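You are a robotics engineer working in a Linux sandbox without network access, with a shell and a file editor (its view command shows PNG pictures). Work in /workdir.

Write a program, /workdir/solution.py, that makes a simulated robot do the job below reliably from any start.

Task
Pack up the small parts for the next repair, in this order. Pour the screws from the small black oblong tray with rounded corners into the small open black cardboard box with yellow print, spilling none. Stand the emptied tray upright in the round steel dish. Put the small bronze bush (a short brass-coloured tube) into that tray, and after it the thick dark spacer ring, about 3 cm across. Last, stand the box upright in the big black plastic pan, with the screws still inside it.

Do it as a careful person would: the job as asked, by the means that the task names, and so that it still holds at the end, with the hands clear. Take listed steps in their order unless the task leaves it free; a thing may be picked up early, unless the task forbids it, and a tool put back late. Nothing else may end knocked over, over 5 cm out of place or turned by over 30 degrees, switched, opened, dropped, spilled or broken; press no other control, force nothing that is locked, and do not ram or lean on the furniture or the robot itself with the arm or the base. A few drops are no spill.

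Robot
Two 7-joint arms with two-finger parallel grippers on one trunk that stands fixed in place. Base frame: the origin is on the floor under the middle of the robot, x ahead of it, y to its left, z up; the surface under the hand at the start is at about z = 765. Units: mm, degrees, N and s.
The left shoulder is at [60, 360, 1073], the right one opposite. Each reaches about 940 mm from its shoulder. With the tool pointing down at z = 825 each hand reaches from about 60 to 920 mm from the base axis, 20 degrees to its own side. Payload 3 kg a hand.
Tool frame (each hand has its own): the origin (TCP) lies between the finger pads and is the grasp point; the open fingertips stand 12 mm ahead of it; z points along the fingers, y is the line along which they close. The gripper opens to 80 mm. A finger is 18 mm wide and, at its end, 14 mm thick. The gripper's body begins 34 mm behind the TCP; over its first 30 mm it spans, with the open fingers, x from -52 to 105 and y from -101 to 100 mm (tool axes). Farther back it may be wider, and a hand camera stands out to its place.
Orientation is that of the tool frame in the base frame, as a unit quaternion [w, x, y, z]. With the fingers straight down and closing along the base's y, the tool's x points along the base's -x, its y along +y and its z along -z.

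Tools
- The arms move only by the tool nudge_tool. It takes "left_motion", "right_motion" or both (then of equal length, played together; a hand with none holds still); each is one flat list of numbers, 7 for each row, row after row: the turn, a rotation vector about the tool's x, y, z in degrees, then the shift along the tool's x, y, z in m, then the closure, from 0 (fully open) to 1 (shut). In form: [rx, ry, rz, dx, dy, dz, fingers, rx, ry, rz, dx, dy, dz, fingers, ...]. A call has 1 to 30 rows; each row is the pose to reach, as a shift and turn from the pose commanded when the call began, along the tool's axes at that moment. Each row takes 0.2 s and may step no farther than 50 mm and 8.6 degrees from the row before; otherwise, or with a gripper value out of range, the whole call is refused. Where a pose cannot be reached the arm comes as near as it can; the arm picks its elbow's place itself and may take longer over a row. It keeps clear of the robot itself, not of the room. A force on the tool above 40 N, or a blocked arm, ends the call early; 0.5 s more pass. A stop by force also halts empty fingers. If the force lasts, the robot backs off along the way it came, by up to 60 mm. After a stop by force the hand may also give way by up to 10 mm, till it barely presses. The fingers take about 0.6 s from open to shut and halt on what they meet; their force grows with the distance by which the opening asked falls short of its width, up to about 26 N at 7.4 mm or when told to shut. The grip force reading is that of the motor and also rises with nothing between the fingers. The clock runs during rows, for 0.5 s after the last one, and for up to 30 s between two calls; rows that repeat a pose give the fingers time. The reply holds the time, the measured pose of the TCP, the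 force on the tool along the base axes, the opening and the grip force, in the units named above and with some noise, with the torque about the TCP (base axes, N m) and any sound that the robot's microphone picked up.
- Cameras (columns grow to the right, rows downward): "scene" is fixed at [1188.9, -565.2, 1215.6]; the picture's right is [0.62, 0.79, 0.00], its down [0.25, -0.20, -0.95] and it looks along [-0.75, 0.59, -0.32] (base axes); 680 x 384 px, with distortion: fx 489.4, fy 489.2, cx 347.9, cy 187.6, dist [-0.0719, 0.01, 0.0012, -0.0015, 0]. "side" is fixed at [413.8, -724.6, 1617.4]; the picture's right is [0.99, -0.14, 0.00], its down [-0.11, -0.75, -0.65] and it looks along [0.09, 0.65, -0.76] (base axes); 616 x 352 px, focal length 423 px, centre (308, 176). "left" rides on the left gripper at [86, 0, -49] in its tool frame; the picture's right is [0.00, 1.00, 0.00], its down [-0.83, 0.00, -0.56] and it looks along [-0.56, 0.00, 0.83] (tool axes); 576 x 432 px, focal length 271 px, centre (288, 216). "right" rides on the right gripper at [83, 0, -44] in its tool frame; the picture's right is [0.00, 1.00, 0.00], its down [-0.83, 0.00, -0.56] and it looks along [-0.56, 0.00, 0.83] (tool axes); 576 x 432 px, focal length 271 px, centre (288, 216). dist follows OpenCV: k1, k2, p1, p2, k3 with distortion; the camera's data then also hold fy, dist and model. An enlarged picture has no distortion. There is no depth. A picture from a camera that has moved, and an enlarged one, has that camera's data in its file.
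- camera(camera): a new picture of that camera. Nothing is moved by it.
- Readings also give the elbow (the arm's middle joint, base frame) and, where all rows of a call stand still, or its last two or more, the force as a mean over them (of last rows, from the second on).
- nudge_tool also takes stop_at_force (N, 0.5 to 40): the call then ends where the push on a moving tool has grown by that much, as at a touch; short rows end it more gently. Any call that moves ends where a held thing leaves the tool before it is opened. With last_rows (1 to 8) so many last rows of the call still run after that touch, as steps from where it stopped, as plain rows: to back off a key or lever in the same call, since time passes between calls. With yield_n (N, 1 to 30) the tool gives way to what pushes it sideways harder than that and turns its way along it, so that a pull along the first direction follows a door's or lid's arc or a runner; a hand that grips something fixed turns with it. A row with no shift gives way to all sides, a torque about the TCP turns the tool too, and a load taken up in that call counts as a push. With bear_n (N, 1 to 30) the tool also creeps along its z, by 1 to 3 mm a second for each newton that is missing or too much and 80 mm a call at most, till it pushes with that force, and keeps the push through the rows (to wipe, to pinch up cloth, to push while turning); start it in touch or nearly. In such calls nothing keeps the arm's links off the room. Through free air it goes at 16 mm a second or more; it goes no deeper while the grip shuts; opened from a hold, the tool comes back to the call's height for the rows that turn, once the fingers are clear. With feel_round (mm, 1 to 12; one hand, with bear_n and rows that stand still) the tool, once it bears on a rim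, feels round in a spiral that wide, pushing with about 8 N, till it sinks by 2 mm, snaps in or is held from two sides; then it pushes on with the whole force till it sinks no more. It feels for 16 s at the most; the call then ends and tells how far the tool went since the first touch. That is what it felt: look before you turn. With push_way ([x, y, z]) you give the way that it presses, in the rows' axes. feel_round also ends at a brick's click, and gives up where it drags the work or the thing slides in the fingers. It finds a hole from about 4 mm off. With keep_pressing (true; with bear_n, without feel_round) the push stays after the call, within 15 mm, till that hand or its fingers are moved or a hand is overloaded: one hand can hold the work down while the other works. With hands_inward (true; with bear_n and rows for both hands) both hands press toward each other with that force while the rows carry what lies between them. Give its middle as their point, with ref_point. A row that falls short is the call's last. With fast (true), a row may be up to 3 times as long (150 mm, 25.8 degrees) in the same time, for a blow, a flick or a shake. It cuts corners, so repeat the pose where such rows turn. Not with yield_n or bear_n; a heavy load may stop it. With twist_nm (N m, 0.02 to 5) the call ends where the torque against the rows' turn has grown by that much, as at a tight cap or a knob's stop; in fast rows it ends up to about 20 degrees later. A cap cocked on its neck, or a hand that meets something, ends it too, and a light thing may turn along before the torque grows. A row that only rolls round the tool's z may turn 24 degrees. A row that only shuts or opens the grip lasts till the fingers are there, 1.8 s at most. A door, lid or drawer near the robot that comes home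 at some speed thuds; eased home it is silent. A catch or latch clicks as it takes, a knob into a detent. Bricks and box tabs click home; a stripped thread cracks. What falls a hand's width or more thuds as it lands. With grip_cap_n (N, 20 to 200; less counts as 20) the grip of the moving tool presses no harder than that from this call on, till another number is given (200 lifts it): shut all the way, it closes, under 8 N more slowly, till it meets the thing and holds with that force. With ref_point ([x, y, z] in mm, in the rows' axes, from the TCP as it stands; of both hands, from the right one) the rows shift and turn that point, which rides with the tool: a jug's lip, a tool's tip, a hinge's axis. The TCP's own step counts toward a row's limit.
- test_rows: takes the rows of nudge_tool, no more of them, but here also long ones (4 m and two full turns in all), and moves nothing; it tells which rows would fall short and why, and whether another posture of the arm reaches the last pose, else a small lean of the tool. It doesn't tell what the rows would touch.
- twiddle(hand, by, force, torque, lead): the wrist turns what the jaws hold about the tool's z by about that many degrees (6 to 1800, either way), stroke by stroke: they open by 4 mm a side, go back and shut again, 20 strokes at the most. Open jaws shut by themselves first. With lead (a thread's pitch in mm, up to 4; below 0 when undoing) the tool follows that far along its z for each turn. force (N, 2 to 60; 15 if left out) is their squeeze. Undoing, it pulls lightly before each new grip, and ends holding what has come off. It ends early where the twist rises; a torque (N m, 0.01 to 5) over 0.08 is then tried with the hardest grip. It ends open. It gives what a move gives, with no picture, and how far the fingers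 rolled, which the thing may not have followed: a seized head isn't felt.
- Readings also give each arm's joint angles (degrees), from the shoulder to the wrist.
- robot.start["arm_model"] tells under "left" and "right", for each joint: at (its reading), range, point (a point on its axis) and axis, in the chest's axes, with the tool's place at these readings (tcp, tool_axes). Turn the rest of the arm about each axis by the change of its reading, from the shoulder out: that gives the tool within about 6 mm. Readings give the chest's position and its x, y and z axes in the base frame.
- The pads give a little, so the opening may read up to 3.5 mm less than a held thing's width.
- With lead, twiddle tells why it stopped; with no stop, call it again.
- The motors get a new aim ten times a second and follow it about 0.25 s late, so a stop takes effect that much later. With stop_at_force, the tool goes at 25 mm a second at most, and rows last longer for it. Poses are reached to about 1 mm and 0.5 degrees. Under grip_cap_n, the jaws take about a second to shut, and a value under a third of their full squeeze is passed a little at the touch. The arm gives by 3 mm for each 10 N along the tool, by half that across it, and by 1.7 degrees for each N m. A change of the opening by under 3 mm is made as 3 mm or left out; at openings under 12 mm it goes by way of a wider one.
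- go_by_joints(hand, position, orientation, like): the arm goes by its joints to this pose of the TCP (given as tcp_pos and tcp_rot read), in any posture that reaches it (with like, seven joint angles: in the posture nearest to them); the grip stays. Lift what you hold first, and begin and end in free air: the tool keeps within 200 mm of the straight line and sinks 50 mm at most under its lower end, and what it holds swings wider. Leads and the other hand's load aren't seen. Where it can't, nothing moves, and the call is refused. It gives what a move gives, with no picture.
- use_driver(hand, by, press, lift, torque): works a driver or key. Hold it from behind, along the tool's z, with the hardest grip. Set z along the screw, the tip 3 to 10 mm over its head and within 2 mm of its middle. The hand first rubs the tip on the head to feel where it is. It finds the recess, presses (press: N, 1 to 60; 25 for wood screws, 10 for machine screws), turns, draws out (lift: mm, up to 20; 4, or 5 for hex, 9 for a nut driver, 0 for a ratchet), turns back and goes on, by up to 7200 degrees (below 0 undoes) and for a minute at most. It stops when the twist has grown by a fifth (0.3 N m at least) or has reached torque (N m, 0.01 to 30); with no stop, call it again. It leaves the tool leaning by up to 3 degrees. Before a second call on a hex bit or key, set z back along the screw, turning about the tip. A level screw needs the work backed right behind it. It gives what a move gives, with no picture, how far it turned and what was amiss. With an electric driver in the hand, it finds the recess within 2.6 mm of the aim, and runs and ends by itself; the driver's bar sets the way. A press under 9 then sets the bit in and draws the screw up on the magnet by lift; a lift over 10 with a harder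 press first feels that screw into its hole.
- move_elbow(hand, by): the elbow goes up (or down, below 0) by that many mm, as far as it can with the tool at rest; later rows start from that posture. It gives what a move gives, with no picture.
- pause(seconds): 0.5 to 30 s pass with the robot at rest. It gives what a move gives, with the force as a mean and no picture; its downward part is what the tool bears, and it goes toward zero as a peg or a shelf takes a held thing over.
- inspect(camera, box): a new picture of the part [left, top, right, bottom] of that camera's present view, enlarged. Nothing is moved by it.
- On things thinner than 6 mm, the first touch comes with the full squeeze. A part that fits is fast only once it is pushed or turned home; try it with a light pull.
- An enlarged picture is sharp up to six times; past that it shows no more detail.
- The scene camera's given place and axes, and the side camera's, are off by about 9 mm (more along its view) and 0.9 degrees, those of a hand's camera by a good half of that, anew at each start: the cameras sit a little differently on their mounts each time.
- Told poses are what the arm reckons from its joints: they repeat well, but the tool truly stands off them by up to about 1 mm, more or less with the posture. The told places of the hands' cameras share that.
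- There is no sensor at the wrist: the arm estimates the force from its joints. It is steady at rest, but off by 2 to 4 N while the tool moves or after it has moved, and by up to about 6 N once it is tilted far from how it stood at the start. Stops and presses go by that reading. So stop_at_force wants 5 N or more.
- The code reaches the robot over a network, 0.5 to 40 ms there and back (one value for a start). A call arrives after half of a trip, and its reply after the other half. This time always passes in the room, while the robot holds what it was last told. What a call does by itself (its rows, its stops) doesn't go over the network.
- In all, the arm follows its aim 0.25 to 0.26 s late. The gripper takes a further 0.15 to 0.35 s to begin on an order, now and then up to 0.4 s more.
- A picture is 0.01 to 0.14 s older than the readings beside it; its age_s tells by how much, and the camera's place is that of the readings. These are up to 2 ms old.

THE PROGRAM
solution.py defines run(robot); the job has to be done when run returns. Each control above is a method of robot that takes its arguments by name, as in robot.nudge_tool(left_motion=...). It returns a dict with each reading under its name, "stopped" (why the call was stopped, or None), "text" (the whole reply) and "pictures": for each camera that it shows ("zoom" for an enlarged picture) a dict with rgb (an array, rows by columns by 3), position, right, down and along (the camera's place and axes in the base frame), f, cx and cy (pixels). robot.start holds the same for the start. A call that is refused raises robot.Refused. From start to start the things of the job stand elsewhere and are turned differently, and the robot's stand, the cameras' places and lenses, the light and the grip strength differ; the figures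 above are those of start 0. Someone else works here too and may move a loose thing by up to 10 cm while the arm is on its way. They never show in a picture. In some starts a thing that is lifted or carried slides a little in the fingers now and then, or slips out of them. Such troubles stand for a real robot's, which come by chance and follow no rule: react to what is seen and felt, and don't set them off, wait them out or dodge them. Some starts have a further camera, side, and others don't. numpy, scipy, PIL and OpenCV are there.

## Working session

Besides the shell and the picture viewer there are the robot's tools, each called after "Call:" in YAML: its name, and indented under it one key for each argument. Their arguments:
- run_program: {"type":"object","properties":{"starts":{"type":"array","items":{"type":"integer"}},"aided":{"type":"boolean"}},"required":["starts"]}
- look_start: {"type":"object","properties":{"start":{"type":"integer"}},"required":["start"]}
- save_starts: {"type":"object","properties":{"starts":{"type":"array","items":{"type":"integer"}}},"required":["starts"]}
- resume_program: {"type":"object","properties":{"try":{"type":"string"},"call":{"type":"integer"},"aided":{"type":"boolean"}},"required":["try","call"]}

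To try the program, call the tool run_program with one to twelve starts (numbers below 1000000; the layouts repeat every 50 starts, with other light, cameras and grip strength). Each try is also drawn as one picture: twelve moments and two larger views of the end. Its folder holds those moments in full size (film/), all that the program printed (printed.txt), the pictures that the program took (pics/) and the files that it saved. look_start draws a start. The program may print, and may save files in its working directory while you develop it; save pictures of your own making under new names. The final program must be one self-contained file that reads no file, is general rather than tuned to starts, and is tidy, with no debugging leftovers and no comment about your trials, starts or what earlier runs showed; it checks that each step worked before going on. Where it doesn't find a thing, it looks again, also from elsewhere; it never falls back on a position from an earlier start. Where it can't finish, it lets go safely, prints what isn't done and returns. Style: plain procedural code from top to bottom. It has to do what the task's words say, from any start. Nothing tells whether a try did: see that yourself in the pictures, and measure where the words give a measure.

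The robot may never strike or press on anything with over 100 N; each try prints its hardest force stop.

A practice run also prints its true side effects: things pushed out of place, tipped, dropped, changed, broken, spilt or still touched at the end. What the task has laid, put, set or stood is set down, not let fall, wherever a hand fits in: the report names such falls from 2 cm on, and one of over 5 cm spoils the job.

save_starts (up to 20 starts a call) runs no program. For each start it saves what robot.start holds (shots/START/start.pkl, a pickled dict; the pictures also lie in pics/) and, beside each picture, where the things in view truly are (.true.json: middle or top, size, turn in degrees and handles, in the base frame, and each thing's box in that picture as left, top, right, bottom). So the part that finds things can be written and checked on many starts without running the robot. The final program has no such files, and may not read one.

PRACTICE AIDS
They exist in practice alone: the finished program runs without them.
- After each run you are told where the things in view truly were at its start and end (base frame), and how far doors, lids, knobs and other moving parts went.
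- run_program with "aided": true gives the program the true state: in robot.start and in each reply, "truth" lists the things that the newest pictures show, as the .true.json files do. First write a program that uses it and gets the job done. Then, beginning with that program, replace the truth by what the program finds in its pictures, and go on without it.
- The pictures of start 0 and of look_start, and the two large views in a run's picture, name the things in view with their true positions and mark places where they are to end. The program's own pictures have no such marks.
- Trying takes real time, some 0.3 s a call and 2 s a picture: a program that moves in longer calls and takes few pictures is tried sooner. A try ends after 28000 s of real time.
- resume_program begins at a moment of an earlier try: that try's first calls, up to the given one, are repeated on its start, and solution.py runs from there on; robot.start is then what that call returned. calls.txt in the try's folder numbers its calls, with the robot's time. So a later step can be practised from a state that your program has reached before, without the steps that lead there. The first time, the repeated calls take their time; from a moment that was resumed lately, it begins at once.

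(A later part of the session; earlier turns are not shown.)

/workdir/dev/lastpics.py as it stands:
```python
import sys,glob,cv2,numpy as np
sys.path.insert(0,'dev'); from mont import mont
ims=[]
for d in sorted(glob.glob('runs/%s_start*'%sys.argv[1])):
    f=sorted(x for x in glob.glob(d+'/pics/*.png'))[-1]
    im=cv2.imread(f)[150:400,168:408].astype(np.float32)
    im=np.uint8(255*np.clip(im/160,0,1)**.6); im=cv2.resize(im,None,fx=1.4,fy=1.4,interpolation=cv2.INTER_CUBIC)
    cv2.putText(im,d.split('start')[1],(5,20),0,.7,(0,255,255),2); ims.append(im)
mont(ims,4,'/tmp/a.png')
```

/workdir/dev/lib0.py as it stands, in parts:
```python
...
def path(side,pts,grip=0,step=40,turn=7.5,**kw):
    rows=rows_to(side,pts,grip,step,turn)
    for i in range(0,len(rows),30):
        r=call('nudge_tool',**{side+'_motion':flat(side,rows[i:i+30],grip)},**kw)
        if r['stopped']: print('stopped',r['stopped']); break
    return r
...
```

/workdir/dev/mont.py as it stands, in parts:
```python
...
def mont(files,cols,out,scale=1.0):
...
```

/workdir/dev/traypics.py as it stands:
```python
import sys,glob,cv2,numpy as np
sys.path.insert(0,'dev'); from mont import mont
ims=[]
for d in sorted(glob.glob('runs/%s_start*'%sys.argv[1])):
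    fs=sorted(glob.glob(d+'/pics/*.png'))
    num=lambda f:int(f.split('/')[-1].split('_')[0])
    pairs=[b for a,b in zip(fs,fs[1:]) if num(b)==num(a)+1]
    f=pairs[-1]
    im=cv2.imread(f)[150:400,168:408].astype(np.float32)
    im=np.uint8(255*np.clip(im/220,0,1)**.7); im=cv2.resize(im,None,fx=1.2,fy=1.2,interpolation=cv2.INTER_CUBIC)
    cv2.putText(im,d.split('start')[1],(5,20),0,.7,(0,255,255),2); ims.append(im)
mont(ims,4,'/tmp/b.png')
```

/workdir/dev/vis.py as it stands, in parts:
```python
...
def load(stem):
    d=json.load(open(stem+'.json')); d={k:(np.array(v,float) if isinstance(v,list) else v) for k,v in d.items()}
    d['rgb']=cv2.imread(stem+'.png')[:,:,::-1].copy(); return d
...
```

View /tmp/b.png

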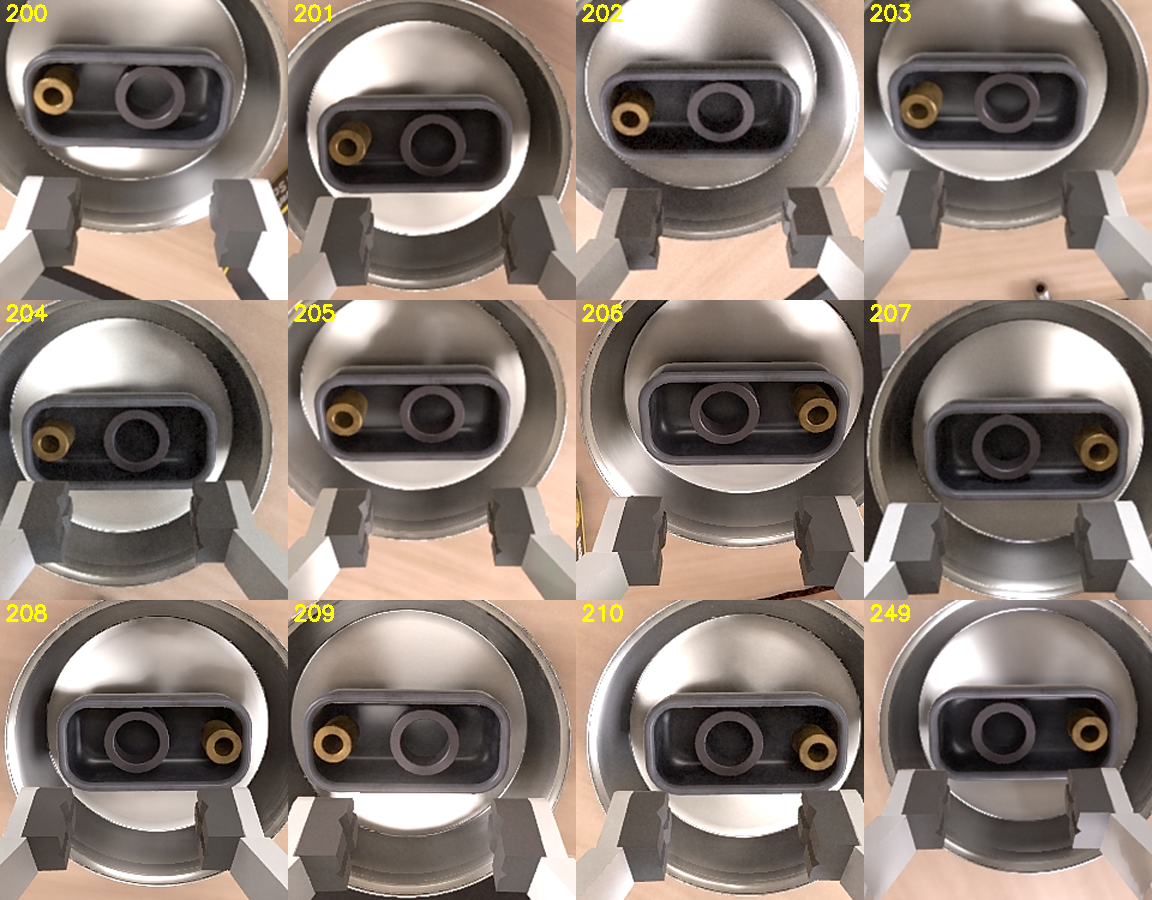

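Call:
run_program:
  starts: [211,212,213,214,215,216,217,218,219,220,221,222]

```text
start 211: the program ran to its end; ended at 319 s after 179 calls; force stops 0; side effects: none; picture: runs/036_start211/film.png
truly, at the start (base frame, mm): screw tray middle [900.0, -26.0, 776.0], turned -28.0 degrees; box of wood screws middle [421.0, -147.0, 786.0], turned 42.0 degrees; steel parts dish middle [339.0, 60.0, 781.0], turned 36.0 degrees; bronze bush middle [330.0, -134.0, 769.0], turned -147.0 degrees; spacer ring middle [287.0, 279.0, 766.0], turned -19.0 degrees; drain pan middle [395.0, -425.0, 789.0], turned -21.0 degrees; compressor shaft middle [626.0, 204.0, 878.0], turned to -0.0 degrees (shut 0.0, open 360.0); compressor middle [630.0, 211.0, 820.0], turned -90.0 degrees; screwdriver middle [720.0, -201.0, 778.0], turned 17.0 degrees; socket wrench middle [584.0, 100.0, 768.0], turned 4.0 degrees; long nose pliers middle [745.0, -241.0, 770.0], turned 14.0 degrees; long nose pliers handle middle [732.0, -228.0, 770.0], turned to 0.0 degrees (shut 0.0, open 32.0); hook pick middle [647.0, 69.0, 769.0], turned -32.0 degrees; cold chisel middle [679.0, 133.0, 770.0], turned 1.0 degrees; wire scrap middle [595.0, -16.0, 766.0], turned -82.0 degrees; club hammer middle [719.0, -294.0, 780.0], turned 6.0 degrees
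truly, at the end (base frame, mm): screw tray middle [339.0, 59.0, 785.0], turned 60.0 degrees; box of wood screws middle [394.0, -424.0, 790.0], turned -21.0 degrees; screw middle [410.0, -406.0, 770.0], turned 71.0 degrees; screw middle [388.0, -410.0, 770.0], turned -70.0 degrees; screw middle [383.0, -424.0, 770.0], turned -162.0 degrees; steel parts dish middle [339.0, 60.0, 781.0], turned 36.0 degrees; bronze bush middle [356.0, 89.0, 787.0], turned -154.0 degrees; spacer ring middle [336.0, 51.0, 784.0], turned -29.0 degrees; drain pan middle [395.0, -425.0, 789.0], turned -21.0 degrees
truly, parts that move: compressor shaft turns from 0 (shut) to 360 (open) degrees: -0 at the start, -0 to -0 on the way, -0 at the end; long nose pliers handle turns from 0 (shut) to 32 (open) degrees: 0 at the start, 0 to 0 on the way, 0 at the end; puller tip slides from -50 (shut) to 20 (open) mm: -0 at the start, -0 to -0 on the way, -0 at the end; puller right jaw turns from -8 (shut) to 30 (open) degrees: -0 at the start, -0 to -0 on the way, 0 at the end; puller left jaw turns from -8 (shut) to 30 (open) degrees: -0 at the start, -0 to -0 on the way, 0 at the end; puller screw turns from 0 (shut) to 360 (open) degrees: -0 at the start, -0 to -0 on the way, 0 at the end; straight circlip pliers handle turns from 0 (shut) to 32 (open) degrees: 0 at the start, 0 to 0 on the way, 0 at the end; second case latch turns from 0 (shut) to 100 (open) degrees: -0 at the start, -0 to -0 on the way, -0 at the end
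Trouble: the box has been moved.
The job is done.

start 212: the program ran to its end; ended at 279 s after 155 calls; force stops 0; side effects: none; picture: runs/036_start212/film.png
truly, at the start (base frame, mm): screw tray middle [900.0, -26.0, 776.0], turned -28.0 degrees; box of wood screws middle [427.0, -111.0, 786.0], turned 116.0 degrees; steel parts dish middle [390.0, 56.0, 781.0], turned -99.0 degrees; bronze bush middle [276.0, -271.0, 769.0], turned 37.0 degrees; spacer ring middle [402.0, 426.0, 766.0], turned 9.0 degrees; drain pan middle [364.0, -479.0, 789.0], turned 66.0 degrees; compressor shaft middle [626.0, 204.0, 878.0], turned to -0.0 degrees (shut 0.0, open 360.0); compressor middle [630.0, 211.0, 820.0], turned -90.0 degrees; socket wrench middle [584.0, 100.0, 768.0], turned 4.0 degrees; cold chisel middle [679.0, 133.0, 770.0], turned 1.0 degrees; hook pick middle [647.0, 69.0, 769.0], turned -32.0 degrees; 8 mm spanner middle [711.0, 74.0, 767.0], turned 147.0 degrees; screwdriver middle [720.0, -201.0, 778.0], turned 17.0 degrees; short socket middle [765.0, 111.0, 776.0], turned 5.0 degrees; extension bar middle [664.0, -56.0, 770.0], turned -164.0 degrees; long nose pliers handle middle [732.0, -228.0, 770.0], turned to 0.0 degrees (shut 0.0, open 32.0)
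truly, at the end (base frame, mm): screw tray middle [390.0, 55.0, 785.0], turned 120.0 degrees; box of wood screws middle [364.0, -478.0, 790.0], turned -130.0 degrees; screw middle [335.0, -474.0, 770.0], turned 156.0 degrees; screw middle [337.0, -465.0, 772.0], turned -141.0 degrees; screw middle [375.0, -488.0, 770.0], turned 177.0 degrees; screw middle [352.0, -452.0, 770.0], turned -164.0 degrees; steel parts dish middle [390.0, 56.0, 781.0], turned -99.0 degrees; bronze bush middle [373.0, 85.0, 787.0], turned 86.0 degrees; spacer ring middle [395.0, 49.0, 784.0], turned 18.0 degrees; drain pan middle [364.0, -479.0, 789.0], turned 66.0 degrees
truly, parts that move: compressor shaft turns from 0 (shut) to 360 (open) degrees: -0 at the start, -0 to -0 on the way, -0 at the end; long nose pliers handle turns from 0 (shut) to 32 (open) degrees: 0 at the start, 0 to 0 on the way, 0 at the end; puller tip slides from -50 (shut) to 20 (open) mm: -0 at the start, -0 to -0 on the way, -0 at the end; puller right jaw turns from -8 (shut) to 30 (open) degrees: -0 at the start, -0 to -0 on the way, -0 at the end; puller left jaw turns from -8 (shut) to 30 (open) degrees: -0 at the start, -0 to -0 on the way, 0 at the end; puller screw turns from 0 (shut) to 360 (open) degrees: -0 at the start, -0 to -0 on the way, -0 at the end; straight circlip pliers handle turns from 0 (shut) to 32 (open) degrees: 0 at the start, 0 to 0 on the way, 0 at the end; second case latch turns from 0 (shut) to 100 (open) degrees: -0 at the start, -0 to -0 on the way, -0 at the end
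The job is done.

start 213: the program ran to its end; ended at 311 s after 174 calls; force stops 0; side effects: none; picture: runs/036_start213/film.png
truly, at the start (base frame, mm): screw tray middle [850.0, 124.0, 776.0], turned -28.0 degrees; box of wood screws middle [411.0, -94.0, 786.0], turned 80.0 degrees; screw middle [825.0, 142.0, 772.0], turned 76.0 degrees; screw middle [838.0, 122.0, 772.0], turned -4.0 degrees; screw middle [858.0, 130.0, 772.0], turned 146.0 degrees; screw middle [874.0, 109.0, 772.0], turned 46.0 degrees; steel parts dish middle [364.0, 234.0, 781.0], turned 0.0 degrees; bronze bush middle [256.0, 80.0, 769.0], turned 106.0 degrees; spacer ring middle [368.0, 416.0, 766.0], turned -91.0 degrees; drain pan middle [367.0, -313.0, 789.0], turned -168.0 degrees; compressor shaft middle [576.0, 354.0, 878.0], turned to -0.0 degrees (shut 0.0, open 360.0); compressor middle [580.0, 361.0, 820.0], turned -90.0 degrees; cold chisel middle [629.0, 284.0, 770.0], turned 1.0 degrees; socket wrench middle [534.0, 250.0, 768.0], turned 4.0 degrees; screwdriver middle [670.0, -51.0, 778.0], turned 17.0 degrees; hook pick middle [597.0, 219.0, 769.0], turned -32.0 degrees
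truly, at the end (base frame, mm): screw tray middle [364.0, 234.0, 785.0], turned 140.0 degrees; box of wood screws middle [364.0, -313.0, 790.0], turned 12.0 degrees; screw middle [368.0, -314.0, 770.0], turned 129.0 degrees; screw middle [397.0, -279.0, 770.0], turned 36.0 degrees; screw middle [326.0, -305.0, 770.0], turned 78.0 degrees; screw middle [385.0, -284.0, 770.0], turned 74.0 degrees; steel parts dish middle [364.0, 234.0, 781.0], turned 0.0 degrees; bronze bush middle [391.0, 212.0, 787.0], turned 96.0 degrees; spacer ring middle [355.0, 239.0, 784.0], turned -102.0 degrees; drain pan middle [367.0, -313.0, 789.0], turned -168.0 degrees
truly, parts that move: compressor shaft turns from 0 (shut) to 360 (open) degrees: -0 at the start, -0 to -0 on the way, -0 at the end; puller left jaw turns from -8 (shut) to 30 (open) degrees: -0 at the start, -0 to -0 on the way, -0 at the end; puller tip slides from -50 (shut) to 20 (open) mm: -0 at the start, -0 to -0 on the way, -0 at the end; puller screw turns from 0 (shut) to 360 (open) degrees: -0 at the start, -0 to -0 on the way, -0 at the end; puller right jaw turns from -8 (shut) to 30 (open) degrees: -0 at the start, -0 to -0 on the way, -0 at the end; long nose pliers handle turns from 0 (shut) to 32 (open) degrees: 0 at the start, 0 to 0 on the way, 0 at the end; pulley bearing turns from 0 (shut) to 360 (open) degrees: -0 at the start, -0 to -0 on the way, -0 at the end; straight circlip pliers handle turns from 0 (shut) to 32 (open) degrees: 0 at the start, 0 to 0 on the way, 0 at the end
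The job is done.

start 214: the program ran to its end; ended at 301 s after 173 calls; force stops 0; side effects: none; picture: runs/036_start214/film.png
truly, at the start (base frame, mm): screw tray middle [900.0, -26.0, 776.0], turned -28.0 degrees; box of wood screws middle [306.0, -164.0, 786.0], turned 24.0 degrees; screw middle [888.0, -28.0, 772.0], turned -4.0 degrees; screw middle [908.0, -20.0, 772.0], turned 146.0 degrees; screw middle [924.0, -41.0, 772.0], turned 46.0 degrees; steel parts dish middle [418.0, 250.0, 781.0], turned 169.0 degrees; bronze bush middle [423.0, -45.0, 769.0], turned 143.0 degrees; spacer ring middle [279.0, 226.0, 766.0], turned 99.0 degrees; drain pan middle [425.0, -488.0, 789.0], turned -9.0 degrees; compressor shaft middle [626.0, 204.0, 878.0], turned to -0.0 degrees (shut 0.0, open 360.0); screwdriver middle [720.0, -201.0, 778.0], turned 17.0 degrees; long nose pliers handle middle [732.0, -228.0, 770.0], turned to 0.0 degrees (shut 0.0, open 32.0); long nose pliers middle [745.0, -241.0, 770.0], turned 14.0 degrees; club hammer middle [719.0, -294.0, 780.0], turned 6.0 degrees; compressor middle [630.0, 211.0, 820.0], turned -90.0 degrees; deep socket middle [692.0, -95.0, 773.0], turned -129.0 degrees
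truly, at the end (base frame, mm): screw tray middle [419.0, 248.0, 785.0], turned 80.0 degrees; box of wood screws middle [424.0, -489.0, 790.0], turned -8.0 degrees; screw middle [402.0, -461.0, 770.0], turned 51.0 degrees; screw middle [422.0, -499.0, 774.0], turned -52.0 degrees; screw middle [421.0, -471.0, 770.0], turned -64.0 degrees; screw middle [414.0, -461.0, 770.0], turned 25.0 degrees; steel parts dish middle [418.0, 250.0, 781.0], turned 169.0 degrees; bronze bush middle [425.0, 283.0, 787.0], turned -151.0 degrees; spacer ring middle [417.0, 240.0, 784.0], turned 90.0 degrees; drain pan middle [425.0, -488.0, 789.0], turned -9.0 degrees
truly, parts that move: compressor shaft turns from 0 (shut) to 360 (open) degrees: -0 at the start, -0 to -0 on the way, -0 at the end; long nose pliers handle turns from 0 (shut) to 32 (open) degrees: 0 at the start, 0 to 0 on the way, 0 at the end; puller tip slides from -50 (shut) to 20 (open) mm: -0 at the start, -0 to -0 on the way, -0 at the end; puller right jaw turns from -8 (shut) to 30 (open) degrees: -0 at the start, -0 to -0 on the way, 0 at the end; puller left jaw turns from -8 (shut) to 30 (open) degrees: -0 at the start, -0 to -0 on the way, 0 at the end; puller screw turns from 0 (shut) to 360 (open) degrees: -0 at the start, -0 to -0 on the way, -0 at the end; straight circlip pliers handle turns from 0 (shut) to 32 (open) degrees: 0 at the start, 0 to 0 on the way, 0 at the end
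The job is done.

start 215: the program ran to its end; ended at 390 s after 212 calls; force stops 0; side effects: none; picture: runs/036_start215/film.png
truly, at the start (base frame, mm): screw tray middle [850.0, -76.0, 776.0], turned -28.0 degrees; box of wood screws middle [402.0, -205.0, 786.0], turned 162.0 degrees; screw middle [838.0, -78.0, 772.0], turned -4.0 degrees; screw middle [858.0, -70.0, 772.0], turned 146.0 degrees; steel parts dish middle [303.0, 24.0, 781.0], turned -84.0 degrees; bronze bush middle [240.0, -227.0, 769.0], turned 10.0 degrees; spacer ring middle [445.0, 252.0, 766.0], turned -155.0 degrees; drain pan middle [392.0, -541.0, 789.0], turned -88.0 degrees; compressor shaft middle [576.0, 154.0, 878.0], turned to -0.0 degrees (shut 0.0, open 360.0); compressor middle [580.0, 161.0, 820.0], turned -90.0 degrees; cold chisel middle [629.0, 84.0, 770.0], turned 1.0 degrees; hook pick middle [597.0, 19.0, 769.0], turned -32.0 degrees; 8 mm spanner middle [661.0, 24.0, 767.0], turned 147.0 degrees; short socket middle [715.0, 61.0, 776.0], turned 5.0 degrees; socket wrench middle [534.0, 50.0, 768.0], turned 4.0 degrees; wire scrap middle [545.0, -66.0, 766.0], turned -82.0 degrees
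truly, at the end (base frame, mm): screw tray middle [300.0, 26.0, 785.0], turned -60.0 degrees; box of wood screws middle [391.0, -542.0, 790.0], turned 92.0 degrees; screw middle [367.0, -549.0, 770.0], turned -155.0 degrees; screw middle [377.0, -550.0, 773.0], turned -122.0 degrees; screw middle [376.0, -556.0, 770.0], turned -161.0 degrees; screw middle [374.0, -531.0, 770.0], turned 119.0 degrees; steel parts dish middle [303.0, 24.0, 781.0], turned -84.0 degrees; bronze bush middle [319.0, -4.0, 787.0], turned 18.0 degrees; spacer ring middle [296.0, 34.0, 784.0], turned -126.0 degrees; drain pan middle [392.0, -541.0, 789.0], turned -88.0 degrees
truly, parts that move: compressor shaft turns from 0 (shut) to 360 (open) degrees: -0 at the start, -0 to -0 on the way, -0 at the end; straight circlip pliers handle turns from 0 (shut) to 32 (open) degrees: 0 at the start, 0 to 0 on the way, 0 at the end; long nose pliers handle turns from 0 (shut) to 32 (open) degrees: 0 at the start, 0 to 0 on the way, 0 at the end; puller tip slides from -50 (shut) to 20 (open) mm: -0 at the start, -0 to -0 on the way, 0 at the end; puller right jaw turns from -8 (shut) to 30 (open) degrees: -0 at the start, -0 to 0.5 on the way, 0.5 at the end; puller left jaw turns from -8 (shut) to 30 (open) degrees: -0 at the start, -0 to 1.4 on the way, 1.4 at the end; puller screw turns from 0 (shut) to 360 (open) degrees: -0 at the start, -0 to -0 on the way, 0 at the end; second case latch turns from 0 (shut) to 100 (open) degrees: -0 at the start, -0 to -0 on the way, -0 at the end
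Trouble: the tray has slipped out of the fingers.
Trouble: the fingers did not close on the tray.
The job is done.

start 216: the program ran to its end; ended at 294 s after 162 calls; force stops 0; side effects: none; picture: runs/036_start216/film.png
truly, at the start (base frame, mm): screw tray middle [900.0, 174.0, 776.0], turned -28.0 degrees; box of wood screws middle [424.0, 76.0, 786.0], turned -158.0 degrees; screw middle [924.0, 159.0, 772.0], turned 46.0 degrees; steel parts dish middle [324.0, 245.0, 781.0], turned 97.0 degrees; bronze bush middle [376.0, -23.0, 769.0], turned 39.0 degrees; spacer ring middle [338.0, 382.0, 766.0], turned -144.0 degrees; drain pan middle [361.0, -343.0, 789.0], turned 48.0 degrees; compressor shaft middle [626.0, 404.0, 878.0], turned to -0.0 degrees (shut 0.0, open 360.0); compressor middle [630.0, 411.0, 820.0], turned -90.0 degrees; socket wrench middle [584.0, 300.0, 768.0], turned 4.0 degrees; screwdriver middle [720.0, -1.0, 778.0], turned 17.0 degrees; long nose pliers middle [745.0, -41.0, 770.0], turned 14.0 degrees; long nose pliers handle middle [732.0, -28.0, 770.0], turned to 0.0 degrees (shut 0.0, open 32.0); club hammer middle [719.0, -94.0, 780.0], turned 6.0 degrees; cold chisel middle [679.0, 333.0, 770.0], turned 1.0 degrees; hook pick middle [647.0, 269.0, 769.0], turned -32.0 degrees
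truly, at the end (base frame, mm): screw tray middle [323.0, 246.0, 785.0], turned 140.0 degrees; box of wood screws middle [361.0, -345.0, 790.0], turned -133.0 degrees; screw middle [346.0, -324.0, 770.0], turned -96.0 degrees; screw middle [331.0, -344.0, 770.0], turned 138.0 degrees; screw middle [373.0, -363.0, 770.0], turned -32.0 degrees; screw middle [364.0, -305.0, 770.0], turned 81.0 degrees; steel parts dish middle [324.0, 245.0, 781.0], turned 97.0 degrees; bronze bush middle [299.0, 269.0, 787.0], turned 150.0 degrees; spacer ring middle [330.0, 239.0, 784.0], turned -74.0 degrees; drain pan middle [361.0, -343.0, 789.0], turned 48.0 degrees
truly, parts that move: compressor shaft turns from 0 (shut) to 360 (open) degrees: -0 at the start, -0 to -0 on the way, -0 at the end; long nose pliers handle turns from 0 (shut) to 32 (open) degrees: 0 at the start, 0 to 0 on the way, 0 at the end; puller tip slides from -50 (shut) to 20 (open) mm: -0 at the start, -0 to -0 on the way, -0 at the end; puller right jaw turns from -8 (shut) to 30 (open) degrees: -0 at the start, -0 to -0 on the way, 0 at the end; puller left jaw turns from -8 (shut) to 30 (open) degrees: -0 at the start, -0 to 0.2 on the way, 0.2 at the end; puller screw turns from 0 (shut) to 360 (open) degrees: -0 at the start, -0 to -0 on the way, 0 at the end; pulley bearing turns from 0 (shut) to 360 (open) degrees: -0 at the start, -0 to -0 on the way, -0 at the end; straight circlip pliers handle turns from 0 (shut) to 32 (open) degrees: 0 at the start, 0 to 0 on the way, 0 at the end
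The job is done.

start 217: the program ran to its end; ended at 313 s after 177 calls; force stops 0; side effects: none; picture: runs/036_start217/film.png
truly, at the start (base frame, mm): screw tray middle [850.0, 24.0, 776.0], turned -28.0 degrees; box of wood screws middle [276.0, -118.0, 786.0], turned 11.0 degrees; screw middle [825.0, 42.0, 772.0], turned 76.0 degrees; screw middle [858.0, 30.0, 772.0], turned 146.0 degrees; steel parts dish middle [432.0, 34.0, 781.0], turned 169.0 degrees; bronze bush middle [225.0, 208.0, 769.0], turned 74.0 degrees; spacer ring middle [381.0, 474.0, 766.0], turned 85.0 degrees; drain pan middle [369.0, -464.0, 789.0], turned -155.0 degrees; compressor shaft middle [576.0, 254.0, 878.0], turned to -0.0 degrees (shut 0.0, open 360.0); compressor middle [580.0, 261.0, 820.0], turned -90.0 degrees; screwdriver middle [670.0, -151.0, 778.0], turned 17.0 degrees; long nose pliers middle [695.0, -191.0, 770.0], turned 14.0 degrees; cold chisel middle [629.0, 183.0, 770.0], turned 1.0 degrees; long nose pliers handle middle [682.0, -178.0, 770.0], turned to 0.0 degrees (shut 0.0, open 32.0); club hammer middle [669.0, -244.0, 780.0], turned 6.0 degrees; socket wrench middle [534.0, 150.0, 768.0], turned 4.0 degrees
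truly, at the end (base frame, mm): screw tray middle [432.0, 33.0, 785.0], turned -41.0 degrees; box of wood screws middle [365.0, -464.0, 790.0], turned 25.0 degrees; screw middle [361.0, -457.0, 770.0], turned 142.0 degrees; screw middle [355.0, -468.0, 774.0], turned 110.0 degrees; screw middle [380.0, -469.0, 770.0], turned -65.0 degrees; screw middle [373.0, -487.0, 770.0], turned -94.0 degrees; steel parts dish middle [432.0, 34.0, 781.0], turned 169.0 degrees; bronze bush middle [459.0, 12.0, 787.0], turned 148.0 degrees; spacer ring middle [426.0, 39.0, 784.0], turned -66.0 degrees; drain pan middle [369.0, -464.0, 789.0], turned -155.0 degrees
truly, parts that move: compressor shaft turns from 0 (shut) to 360 (open) degrees: -0 at the start, -0 to -0 on the way, -0 at the end; long nose pliers handle turns from 0 (shut) to 32 (open) degrees: 0 at the start, 0 to 0 on the way, 0 at the end; puller left jaw turns from -8 (shut) to 30 (open) degrees: -0 at the start, -0 to -0 on the way, -0 at the end; puller tip slides from -50 (shut) to 20 (open) mm: -0 at the start, -0 to -0 on the way, 0 at the end; puller right jaw turns from -8 (shut) to 30 (open) degrees: -0 at the start, -0 to -0 on the way, 0 at the end; puller screw turns from 0 (shut) to 360 (open) degrees: -0 at the start, -0 to -0 on the way, 0 at the end; straight circlip pliers handle turns from 0 (shut) to 32 (open) degrees: 0 at the start, 0 to 0 on the way, 0 at the end
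The job is done.

start 218: the program ran to its end; ended at 302 s after 173 calls; force stops 0; side effects: none; picture: runs/036_start218/film.png
truly, at the start (base frame, mm): screw tray middle [850.0, -76.0, 776.0], turned -28.0 degrees; box of wood screws middle [308.0, -227.0, 786.0], turned -57.0 degrees; steel parts dish middle [275.0, 52.0, 781.0], turned 83.0 degrees; bronze bush middle [458.0, -179.0, 769.0], turned -23.0 degrees; spacer ring middle [240.0, 232.0, 766.0], turned -125.0 degrees; drain pan middle [411.0, -544.0, 789.0], turned 32.0 degrees; compressor shaft middle [576.0, 154.0, 878.0], turned to -0.0 degrees (shut 0.0, open 360.0); socket wrench middle [534.0, 50.0, 768.0], turned 4.0 degrees; compressor middle [580.0, 161.0, 820.0], turned -90.0 degrees; hook pick middle [597.0, 19.0, 769.0], turned -32.0 degrees; cold chisel middle [629.0, 84.0, 770.0], turned 1.0 degrees; extension bar middle [614.0, -106.0, 770.0], turned -164.0 degrees; 8 mm spanner middle [661.0, 24.0, 767.0], turned 147.0 degrees; deep socket middle [642.0, -144.0, 773.0], turned -129.0 degrees; short socket middle [715.0, 61.0, 776.0], turned 5.0 degrees; thrust washer middle [688.0, -98.0, 766.0], turned -90.0 degrees
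truly, at the end (base frame, mm): screw tray middle [274.0, 54.0, 785.0], turned -39.0 degrees; box of wood screws middle [409.0, -545.0, 790.0], turned 33.0 degrees; screw middle [408.0, -550.0, 770.0], turned -72.0 degrees; screw middle [444.0, -553.0, 770.0], turned -68.0 degrees; screw middle [430.0, -523.0, 770.0], turned 69.0 degrees; screw middle [421.0, -566.0, 770.0], turned -90.0 degrees; steel parts dish middle [275.0, 52.0, 781.0], turned 83.0 degrees; bronze bush middle [300.0, 31.0, 787.0], turned 17.0 degrees; spacer ring middle [268.0, 59.0, 784.0], turned -32.0 degrees; drain pan middle [411.0, -544.0, 789.0], turned 32.0 degrees
truly, parts that move: compressor shaft turns from 0 (shut) to 360 (open) degrees: -0 at the start, -0 to -0 on the way, -0 at the end; straight circlip pliers handle turns from 0 (shut) to 32 (open) degrees: 0 at the start, 0 to 0 on the way, 0 at the end; long nose pliers handle turns from 0 (shut) to 32 (open) degrees: 0 at the start, 0 to 0 on the way, 0 at the end; puller tip slides from -50 (shut) to 20 (open) mm: -0 at the start, -0 to -0 on the way, -0 at the end; puller right jaw turns from -8 (shut) to 30 (open) degrees: -0 at the start, -0 to -0 on the way, -0 at the end; puller left jaw turns from -8 (shut) to 30 (open) degrees: -0 at the start, -0 to -0 on the way, -0 at the end; puller screw turns from 0 (shut) to 360 (open) degrees: -0 at the start, -0 to -0 on the way, -0 at the end; second case latch turns from 0 (shut) to 100 (open) degrees: -0 at the start, -0 to -0 on the way, -0 at the end
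Trouble: the box has slipped out of the fingers.
The job is done.

start 219: the program ran to its end; ended at 309 s after 176 calls; force stops 0; side effects: none; picture: runs/036_start219/film.png
truly, at the start (base frame, mm): screw tray middle [900.0, 74.0, 776.0], turned -28.0 degrees; box of wood screws middle [351.0, -209.0, 786.0], turned -96.0 degrees; steel parts dish middle [330.0, 152.0, 781.0], turned 155.0 degrees; bronze bush middle [332.0, -125.0, 769.0], turned 1.0 degrees; spacer ring middle [297.0, 408.0, 766.0], turned 123.0 degrees; drain pan middle [459.0, -431.0, 789.0], turned 123.0 degrees; compressor shaft middle [626.0, 304.0, 878.0], turned to -0.0 degrees (shut 0.0, open 360.0); socket wrench middle [584.0, 200.0, 768.0], turned 4.0 degrees; compressor middle [630.0, 311.0, 820.0], turned -90.0 degrees; screwdriver middle [720.0, -101.0, 778.0], turned 17.0 degrees; wire scrap middle [595.0, 84.0, 766.0], turned -82.0 degrees; long nose pliers middle [745.0, -141.0, 770.0], turned 14.0 degrees; long nose pliers handle middle [732.0, -128.0, 770.0], turned to 0.0 degrees (shut 0.0, open 32.0); club hammer middle [719.0, -194.0, 780.0], turned 6.0 degrees; hook pick middle [647.0, 169.0, 769.0], turned -32.0 degrees; cold chisel middle [679.0, 233.0, 770.0], turned 1.0 degrees
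truly, at the end (base frame, mm): screw tray middle [330.0, 150.0, 785.0], turned 119.0 degrees; box of wood screws middle [457.0, -430.0, 790.0], turned -57.0 degrees; screw middle [465.0, -390.0, 770.0], turned 106.0 degrees; screw middle [478.0, -409.0, 770.0], turned 110.0 degrees; screw middle [454.0, -428.0, 770.0], turned -69.0 degrees; screw middle [488.0, -428.0, 770.0], turned -33.0 degrees; steel parts dish middle [330.0, 152.0, 781.0], turned 155.0 degrees; bronze bush middle [349.0, 121.0, 787.0], turned 153.0 degrees; spacer ring middle [326.0, 158.0, 784.0], turned -167.0 degrees; drain pan middle [459.0, -431.0, 789.0], turned 123.0 degrees
truly, parts that move: compressor shaft turns from 0 (shut) to 360 (open) degrees: -0 at the start, -0 to -0 on the way, -0 at the end; long nose pliers handle turns from 0 (shut) to 32 (open) degrees: 0 at the start, 0 to 0 on the way, 0 at the end; puller left jaw turns from -8 (shut) to 30 (open) degrees: -0 at the start, -0 to -0 on the way, -0 at the end; puller tip slides from -50 (shut) to 20 (open) mm: -0 at the start, -0 to -0 on the way, 0 at the end; pulley bearing turns from 0 (shut) to 360 (open) degrees: -0 at the start, -0 to -0 on the way, -0 at the end; puller right jaw turns from -8 (shut) to 30 (open) degrees: -0 at the start, -0 to 0.4 on the way, 0.4 at the end; puller screw turns from 0 (shut) to 360 (open) degrees: -0 at the start, -0 to -0 on the way, 0 at the end; straight circlip pliers handle turns from 0 (shut) to 32 (open) degrees: 0 at the start, 0 to 0 on the way, 0 at the end
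The job is done.

start 220: the program ran to its end; ended at 303 s after 172 calls; force stops 0; side effects: none; picture: runs/036_start220/film.png
truly, at the start (base frame, mm): screw tray middle [850.0, 24.0, 776.0], turned -28.0 degrees; box of wood screws middle [290.0, -303.0, 786.0], turned -164.0 degrees; screw middle [825.0, 42.0, 772.0], turned 76.0 degrees; screw middle [858.0, 30.0, 772.0], turned 146.0 degrees; steel parts dish middle [322.0, 114.0, 781.0], turned 167.0 degrees; bronze bush middle [295.0, -56.0, 769.0], turned 49.0 degrees; spacer ring middle [391.0, 282.0, 766.0], turned 59.0 degrees; drain pan middle [317.0, -497.0, 789.0], turned -175.0 degrees; compressor shaft middle [576.0, 254.0, 878.0], turned to -0.0 degrees (shut 0.0, open 360.0)
truly, at the end (base frame, mm): screw tray middle [321.0, 115.0, 785.0], turned -40.0 degrees; box of wood screws middle [338.0, -495.0, 790.0], turned -175.0 degrees; screw middle [327.0, -516.0, 770.0], turned -62.0 degrees; steel parts dish middle [322.0, 114.0, 781.0], turned 167.0 degrees; bronze bush middle [348.0, 93.0, 787.0], turned 62.0 degrees; spacer ring middle [314.0, 121.0, 784.0], turned 89.0 degrees; drain pan middle [317.0, -497.0, 789.0], turned -175.0 degrees
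truly, parts that move: compressor shaft turns from 0 (shut) to 360 (open) degrees: -0 at the start, -0 to -0 on the way, -0 at the end; puller left jaw turns from -8 (shut) to 30 (open) degrees: -0 at the start, -0 to -0 on the way, 0 at the end; straight circlip pliers handle turns from 0 (shut) to 32 (open) degrees: 0 at the start, 0 to 0 on the way, 0 at the end; long nose pliers handle turns from 0 (shut) to 32 (open) degrees: 0 at the start, 0 to 0 on the way, 0 at the end; puller tip slides from -50 (shut) to 20 (open) mm: -0 at the start, -0 to -0 on the way, -0 at the end; puller right jaw turns from -8 (shut) to 30 (open) degrees: -0 at the start, -0 to -0 on the way, 0 at the end; puller screw turns from 0 (shut) to 360 (open) degrees: -0 at the start, -0 to -0 on the way, -0 at the end
The job is done.

start 221: the program ran to its end; ended at 280 s after 154 calls; force stops 0; side effects: none; picture: runs/036_start221/film.png
truly, at the start (base frame, mm): screw tray middle [900.0, 24.0, 776.0], turned -28.0 degrees; box of wood screws middle [378.0, -131.0, 786.0], turned -166.0 degrees; screw middle [924.0, 9.0, 772.0], turned 46.0 degrees; steel parts dish middle [374.0, 111.0, 781.0], turned -18.0 degrees; bronze bush middle [501.0, 91.0, 769.0], turned 37.0 degrees; spacer ring middle [454.0, 378.0, 766.0], turned 15.0 degrees; drain pan middle [368.0, -457.0, 789.0], turned 27.0 degrees; compressor shaft middle [626.0, 254.0, 878.0], turned to -0.0 degrees (shut 0.0, open 360.0); compressor middle [630.0, 261.0, 820.0], turned -90.0 degrees; socket wrench middle [584.0, 150.0, 768.0], turned 4.0 degrees; wire scrap middle [595.0, 34.0, 766.0], turned -82.0 degrees; hook pick middle [647.0, 119.0, 769.0], turned -32.0 degrees; screwdriver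 middle [720.0, -151.0, 778.0], turned 17.0 degrees; cold chisel middle [679.0, 183.0, 770.0], turned 1.0 degrees; long nose pliers middle [745.0, -191.0, 770.0], turned 14.0 degrees; long nose pliers handle middle [732.0, -178.0, 770.0], turned to 0.0 degrees (shut 0.0, open 32.0)
truly, at the end (base frame, mm): screw tray middle [374.0, 109.0, 785.0], turned 100.0 degrees; box of wood screws middle [367.0, -457.0, 790.0], turned -154.0 degrees; screw middle [386.0, -452.0, 770.0], turned -54.0 degrees; steel parts dish middle [374.0, 111.0, 781.0], turned -18.0 degrees; bronze bush middle [370.0, 143.0, 787.0], turned 44.0 degrees; spacer ring middle [376.0, 100.0, 784.0], turned -1.0 degrees; drain pan middle [368.0, -457.0, 789.0], turned 27.0 degrees
truly, parts that move: compressor shaft turns from 0 (shut) to 360 (open) degrees: -0 at the start, -0 to -0 on the way, -0 at the end; long nose pliers handle turns from 0 (shut) to 32 (open) degrees: 0 at the start, 0 to 0 on the way, 0 at the end; puller tip slides from -50 (shut) to 20 (open) mm: -0 at the start, -0 to -0 on the way, -0 at the end; puller right jaw turns from -8 (shut) to 30 (open) degrees: -0 at the start, -0 to 0.2 on the way, 0.2 at the end; puller left jaw turns from -8 (shut) to 30 (open) degrees: -0 at the start, -0 to 0.1 on the way, 0.1 at the end; puller screw turns from 0 (shut) to 360 (open) degrees: -0 at the start, -0 to -0 on the way, -0 at the end; straight circlip pliers handle turns from 0 (shut) to 32 (open) degrees: 0 at the start, 0 to 0 on the way, 0 at the end
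The job is done.

start 222: the program ran to its end; ended at 313 s after 174 calls; force stops 0; side effects: none; picture: runs/036_start222/film.png
truly, at the start (base frame, mm): screw tray middle [900.0, 24.0, 776.0], turned -28.0 degrees; box of wood screws middle [368.0, -230.0, 786.0], turned 44.0 degrees; steel parts dish middle [319.0, 95.0, 781.0], turned -1.0 degrees; bronze bush middle [404.0, -5.0, 769.0], turned -99.0 degrees; spacer ring middle [490.0, 340.0, 766.0], turned -176.0 degrees; drain pan middle [430.0, -482.0, 789.0], turned -28.0 degrees; compressor shaft middle [626.0, 254.0, 878.0], turned to -0.0 degrees (shut 0.0, open 360.0); screwdriver middle [720.0, -151.0, 778.0], turned 17.0 degrees; compressor middle [630.0, 261.0, 820.0], turned -90.0 degrees; long nose pliers middle [745.0, -191.0, 770.0], turned 14.0 degrees; long nose pliers handle middle [732.0, -178.0, 770.0], turned to 0.0 degrees (shut 0.0, open 32.0); socket wrench middle [584.0, 150.0, 768.0], turned 4.0 degrees; deep socket middle [692.0, -45.0, 773.0], turned -129.0 degrees; club hammer middle [719.0, -244.0, 780.0], turned 6.0 degrees; hook pick middle [647.0, 119.0, 769.0], turned -32.0 degrees
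truly, at the end (base frame, mm): screw tray middle [319.0, 93.0, 785.0], turned 120.0 degrees; box of wood screws middle [428.0, -482.0, 790.0], turned -28.0 degrees; screw middle [441.0, -456.0, 770.0], turned 147.0 degrees; screw middle [449.0, -481.0, 770.0], turned 132.0 degrees; screw middle [423.0, -480.0, 770.0], turned 69.0 degrees; screw middle [441.0, -469.0, 770.0], turned 16.0 degrees; steel parts dish middle [319.0, 95.0, 781.0], turned -1.0 degrees; bronze bush middle [302.0, 123.0, 787.0], turned -4.0 degrees; spacer ring middle [325.0, 86.0, 784.0], turned 14.0 degrees; drain pan middle [430.0, -482.0, 789.0], turned -28.0 degrees
truly, parts that move: compressor shaft turns from 0 (shut) to 360 (open) degrees: -0 at the start, -0 to -0 on the way, -0 at the end; long nose pliers handle turns from 0 (shut) to 32 (open) degrees: 0 at the start, 0 to 0 on the way, 0 at the end; puller tip slides from -50 (shut) to 20 (open) mm: -0 at the start, -0 to -0 on the way, -0 at the end; puller right jaw turns from -8 (shut) to 30 (open) degrees: -0 at the start, -0 to -0 on the way, 0 at the end; puller screw turns from 0 (shut) to 360 (open) degrees: -0 at the start, -0 to -0 on the way, -0 at the end; puller left jaw turns from -8 (shut) to 30 (open) degrees: -0 at the start, -0 to -0 on the way, 0 at the end; straight circlip pliers handle turns from 0 (shut) to 32 (open) degrees: 0 at the start, 0 to 0 on the way, 0 at the end; second case latch turns from 0 (shut) to 100 (open) degrees: -0 at the start, -0 to -0 on the way, -0 at the end
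The job is done.
```

```bash
cd /workdir && python dev/lastpics.py 036 && python dev/traypics.py 036 && python - <<'E'
import sys,glob,cv2
sys.path.insert(0,'dev'); from mont import mont
fs=[f for f in sorted(glob.glob('runs/035_start205/pics/*.png')) if 63<=int(f.split('/')[-1].split('_')[0])<=104]
ims=[]
for f in fs:
    im=cv2.imread(f)[110:410,130:446].copy(); cv2.putText(im,f.split('/')[-1],(5,20),0,.6,(0,255,255),2); ims.append(im)
mont(ims,4,'/tmp/c.png')
a=cv2.imread('/tmp/a.png'); b=cv2.imread('/tmp/b.png')
import numpy as np
a=cv2.resize(a,None,fx=.7,fy=.7,interpolation=cv2.INTER_AREA); b=cv2.resize(b,(a.shape[1],int(b.shape[0]*a.shape[1]/b.shape[1]*.75)),interpolation=cv2.INTER_AREA)
cv2.imwrite('/tmp/ab.png',np.vstack([a,b]))
E
```

```text
(no output)
```

View /tmp/c.png

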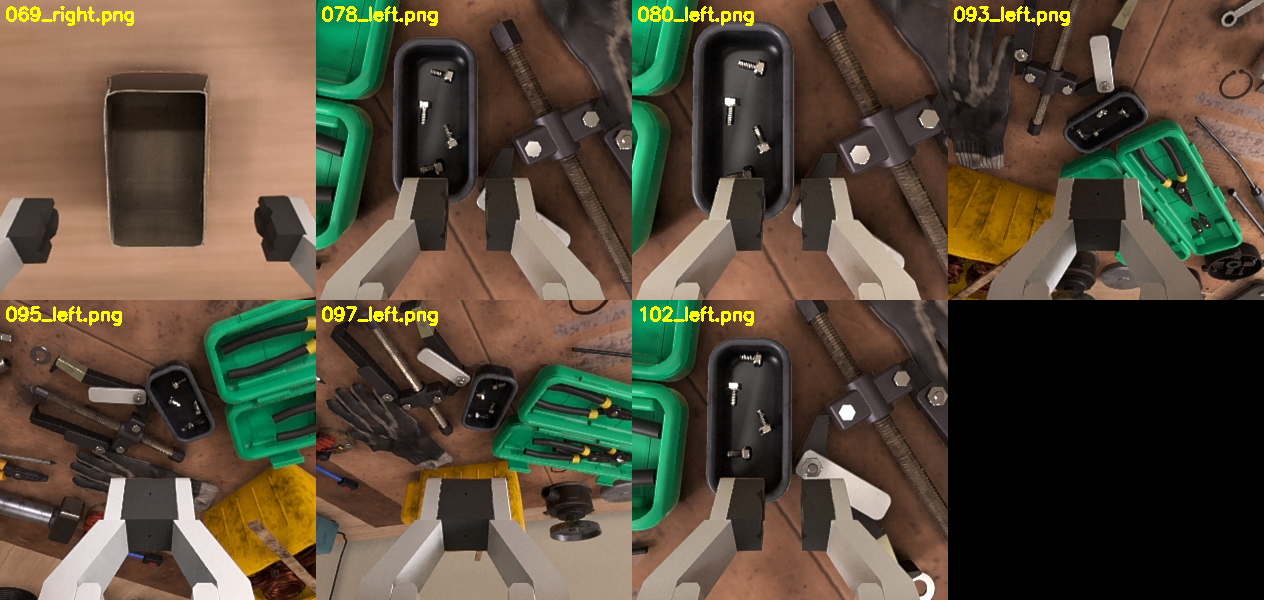

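View /tmp/ab.png

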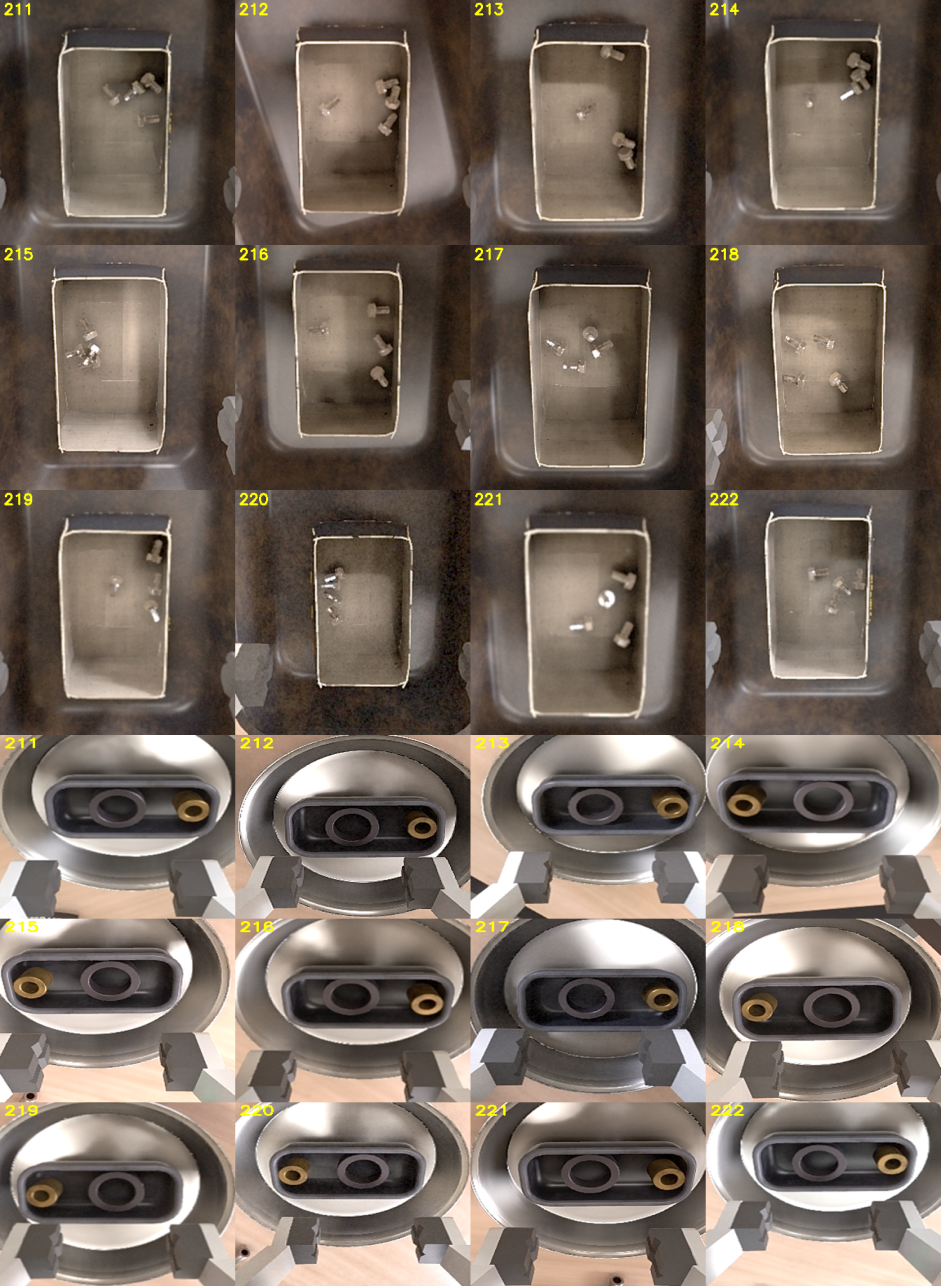

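```bash
cd /workdir && python - <<'E'
import sys,glob,cv2,json,numpy as np
sys.path.insert(0,'dev'); from mont import mont
ims=[]
for d,lo,hi in (('035_start205',76,135),('036_start215',60,135)):
    print(d)
    for f in sorted(glob.glob('runs/%s/pics/*.png'%d)):
        n=int(f.split('/')[-1].split('_')[0])
        if lo<=n<=hi:
            j=json.load(open(f[:-3]+'json'))
            if j['position'][2]<1010 and j['position'][0]>650:
                print(f.split('/')[-1],np.round(j['position'],1),np.round(j['along'],3),np.round(j['right'],3))
                im=cv2.imread(f)[110:410,150:426].copy(); cv2.putText(im,d[-3:]+' '+f.split('/')[-1][:3],(5,20),0,.6,(0,255,255),2); ims.append(im)
mont(ims,6,'/tmp/c.png')
E
```

```text
035_start205
078_left.png [897.5  53.6 946.9] [ 0.042 -0.024 -0.999] [-0.472 -0.881  0.001]
080_left.png [897.2  53.3 921.1] [ 0.042 -0.024 -0.999] [-0.472 -0.881  0.001]
097_left.png [653.5 147.5 985.5] [ 0.715 -0.255 -0.651] [0.34  0.941 0.004]
102_left.png [881.2  62.1 947.4] [ 0.042 -0.03  -0.999] [-0.546 -0.838  0.002]
105_left.png [880.9  62.3 921.8] [ 0.04  -0.028 -0.999] [-0.552 -0.834  0.001]
113_left.png [677.5 154.5 986. ] [ 0.72  -0.241 -0.651] [0.318 0.948 0.   ]
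115_left.png [659.9  17.6 977. ] [ 0.776  0.231 -0.586] [-0.283  0.959  0.004]
117_left.png [746.1 275.1 977.1] [ 0.484 -0.65  -0.586] [0.802 0.597 0.002]
122_left.png [906.1  98.1 948.1] [ 0.04  -0.03  -0.999] [-0.543 -0.84   0.003]
124_left.png [904.3  98.9 923.3] [ 0.041 -0.03  -0.999] [-0.544 -0.839  0.003]
036_start215
075_right.png [864.9 -57.6 947.2] [ 0.045 -0.024 -0.999] [-0.485 -0.875 -0.001]
078_right.png [863.3 -57.8 920.2] [ 0.043 -0.025 -0.999] [-0.492 -0.87   0.   ]
123_right.png [843.9 -95.5 947.8] [ 0.046 -0.018 -0.999] [-0.489 -0.872 -0.007]
125_right.png [841.7 -96.  920.4] [ 0.042 -0.027 -0.999] [-0.496 -0.868  0.002]
```

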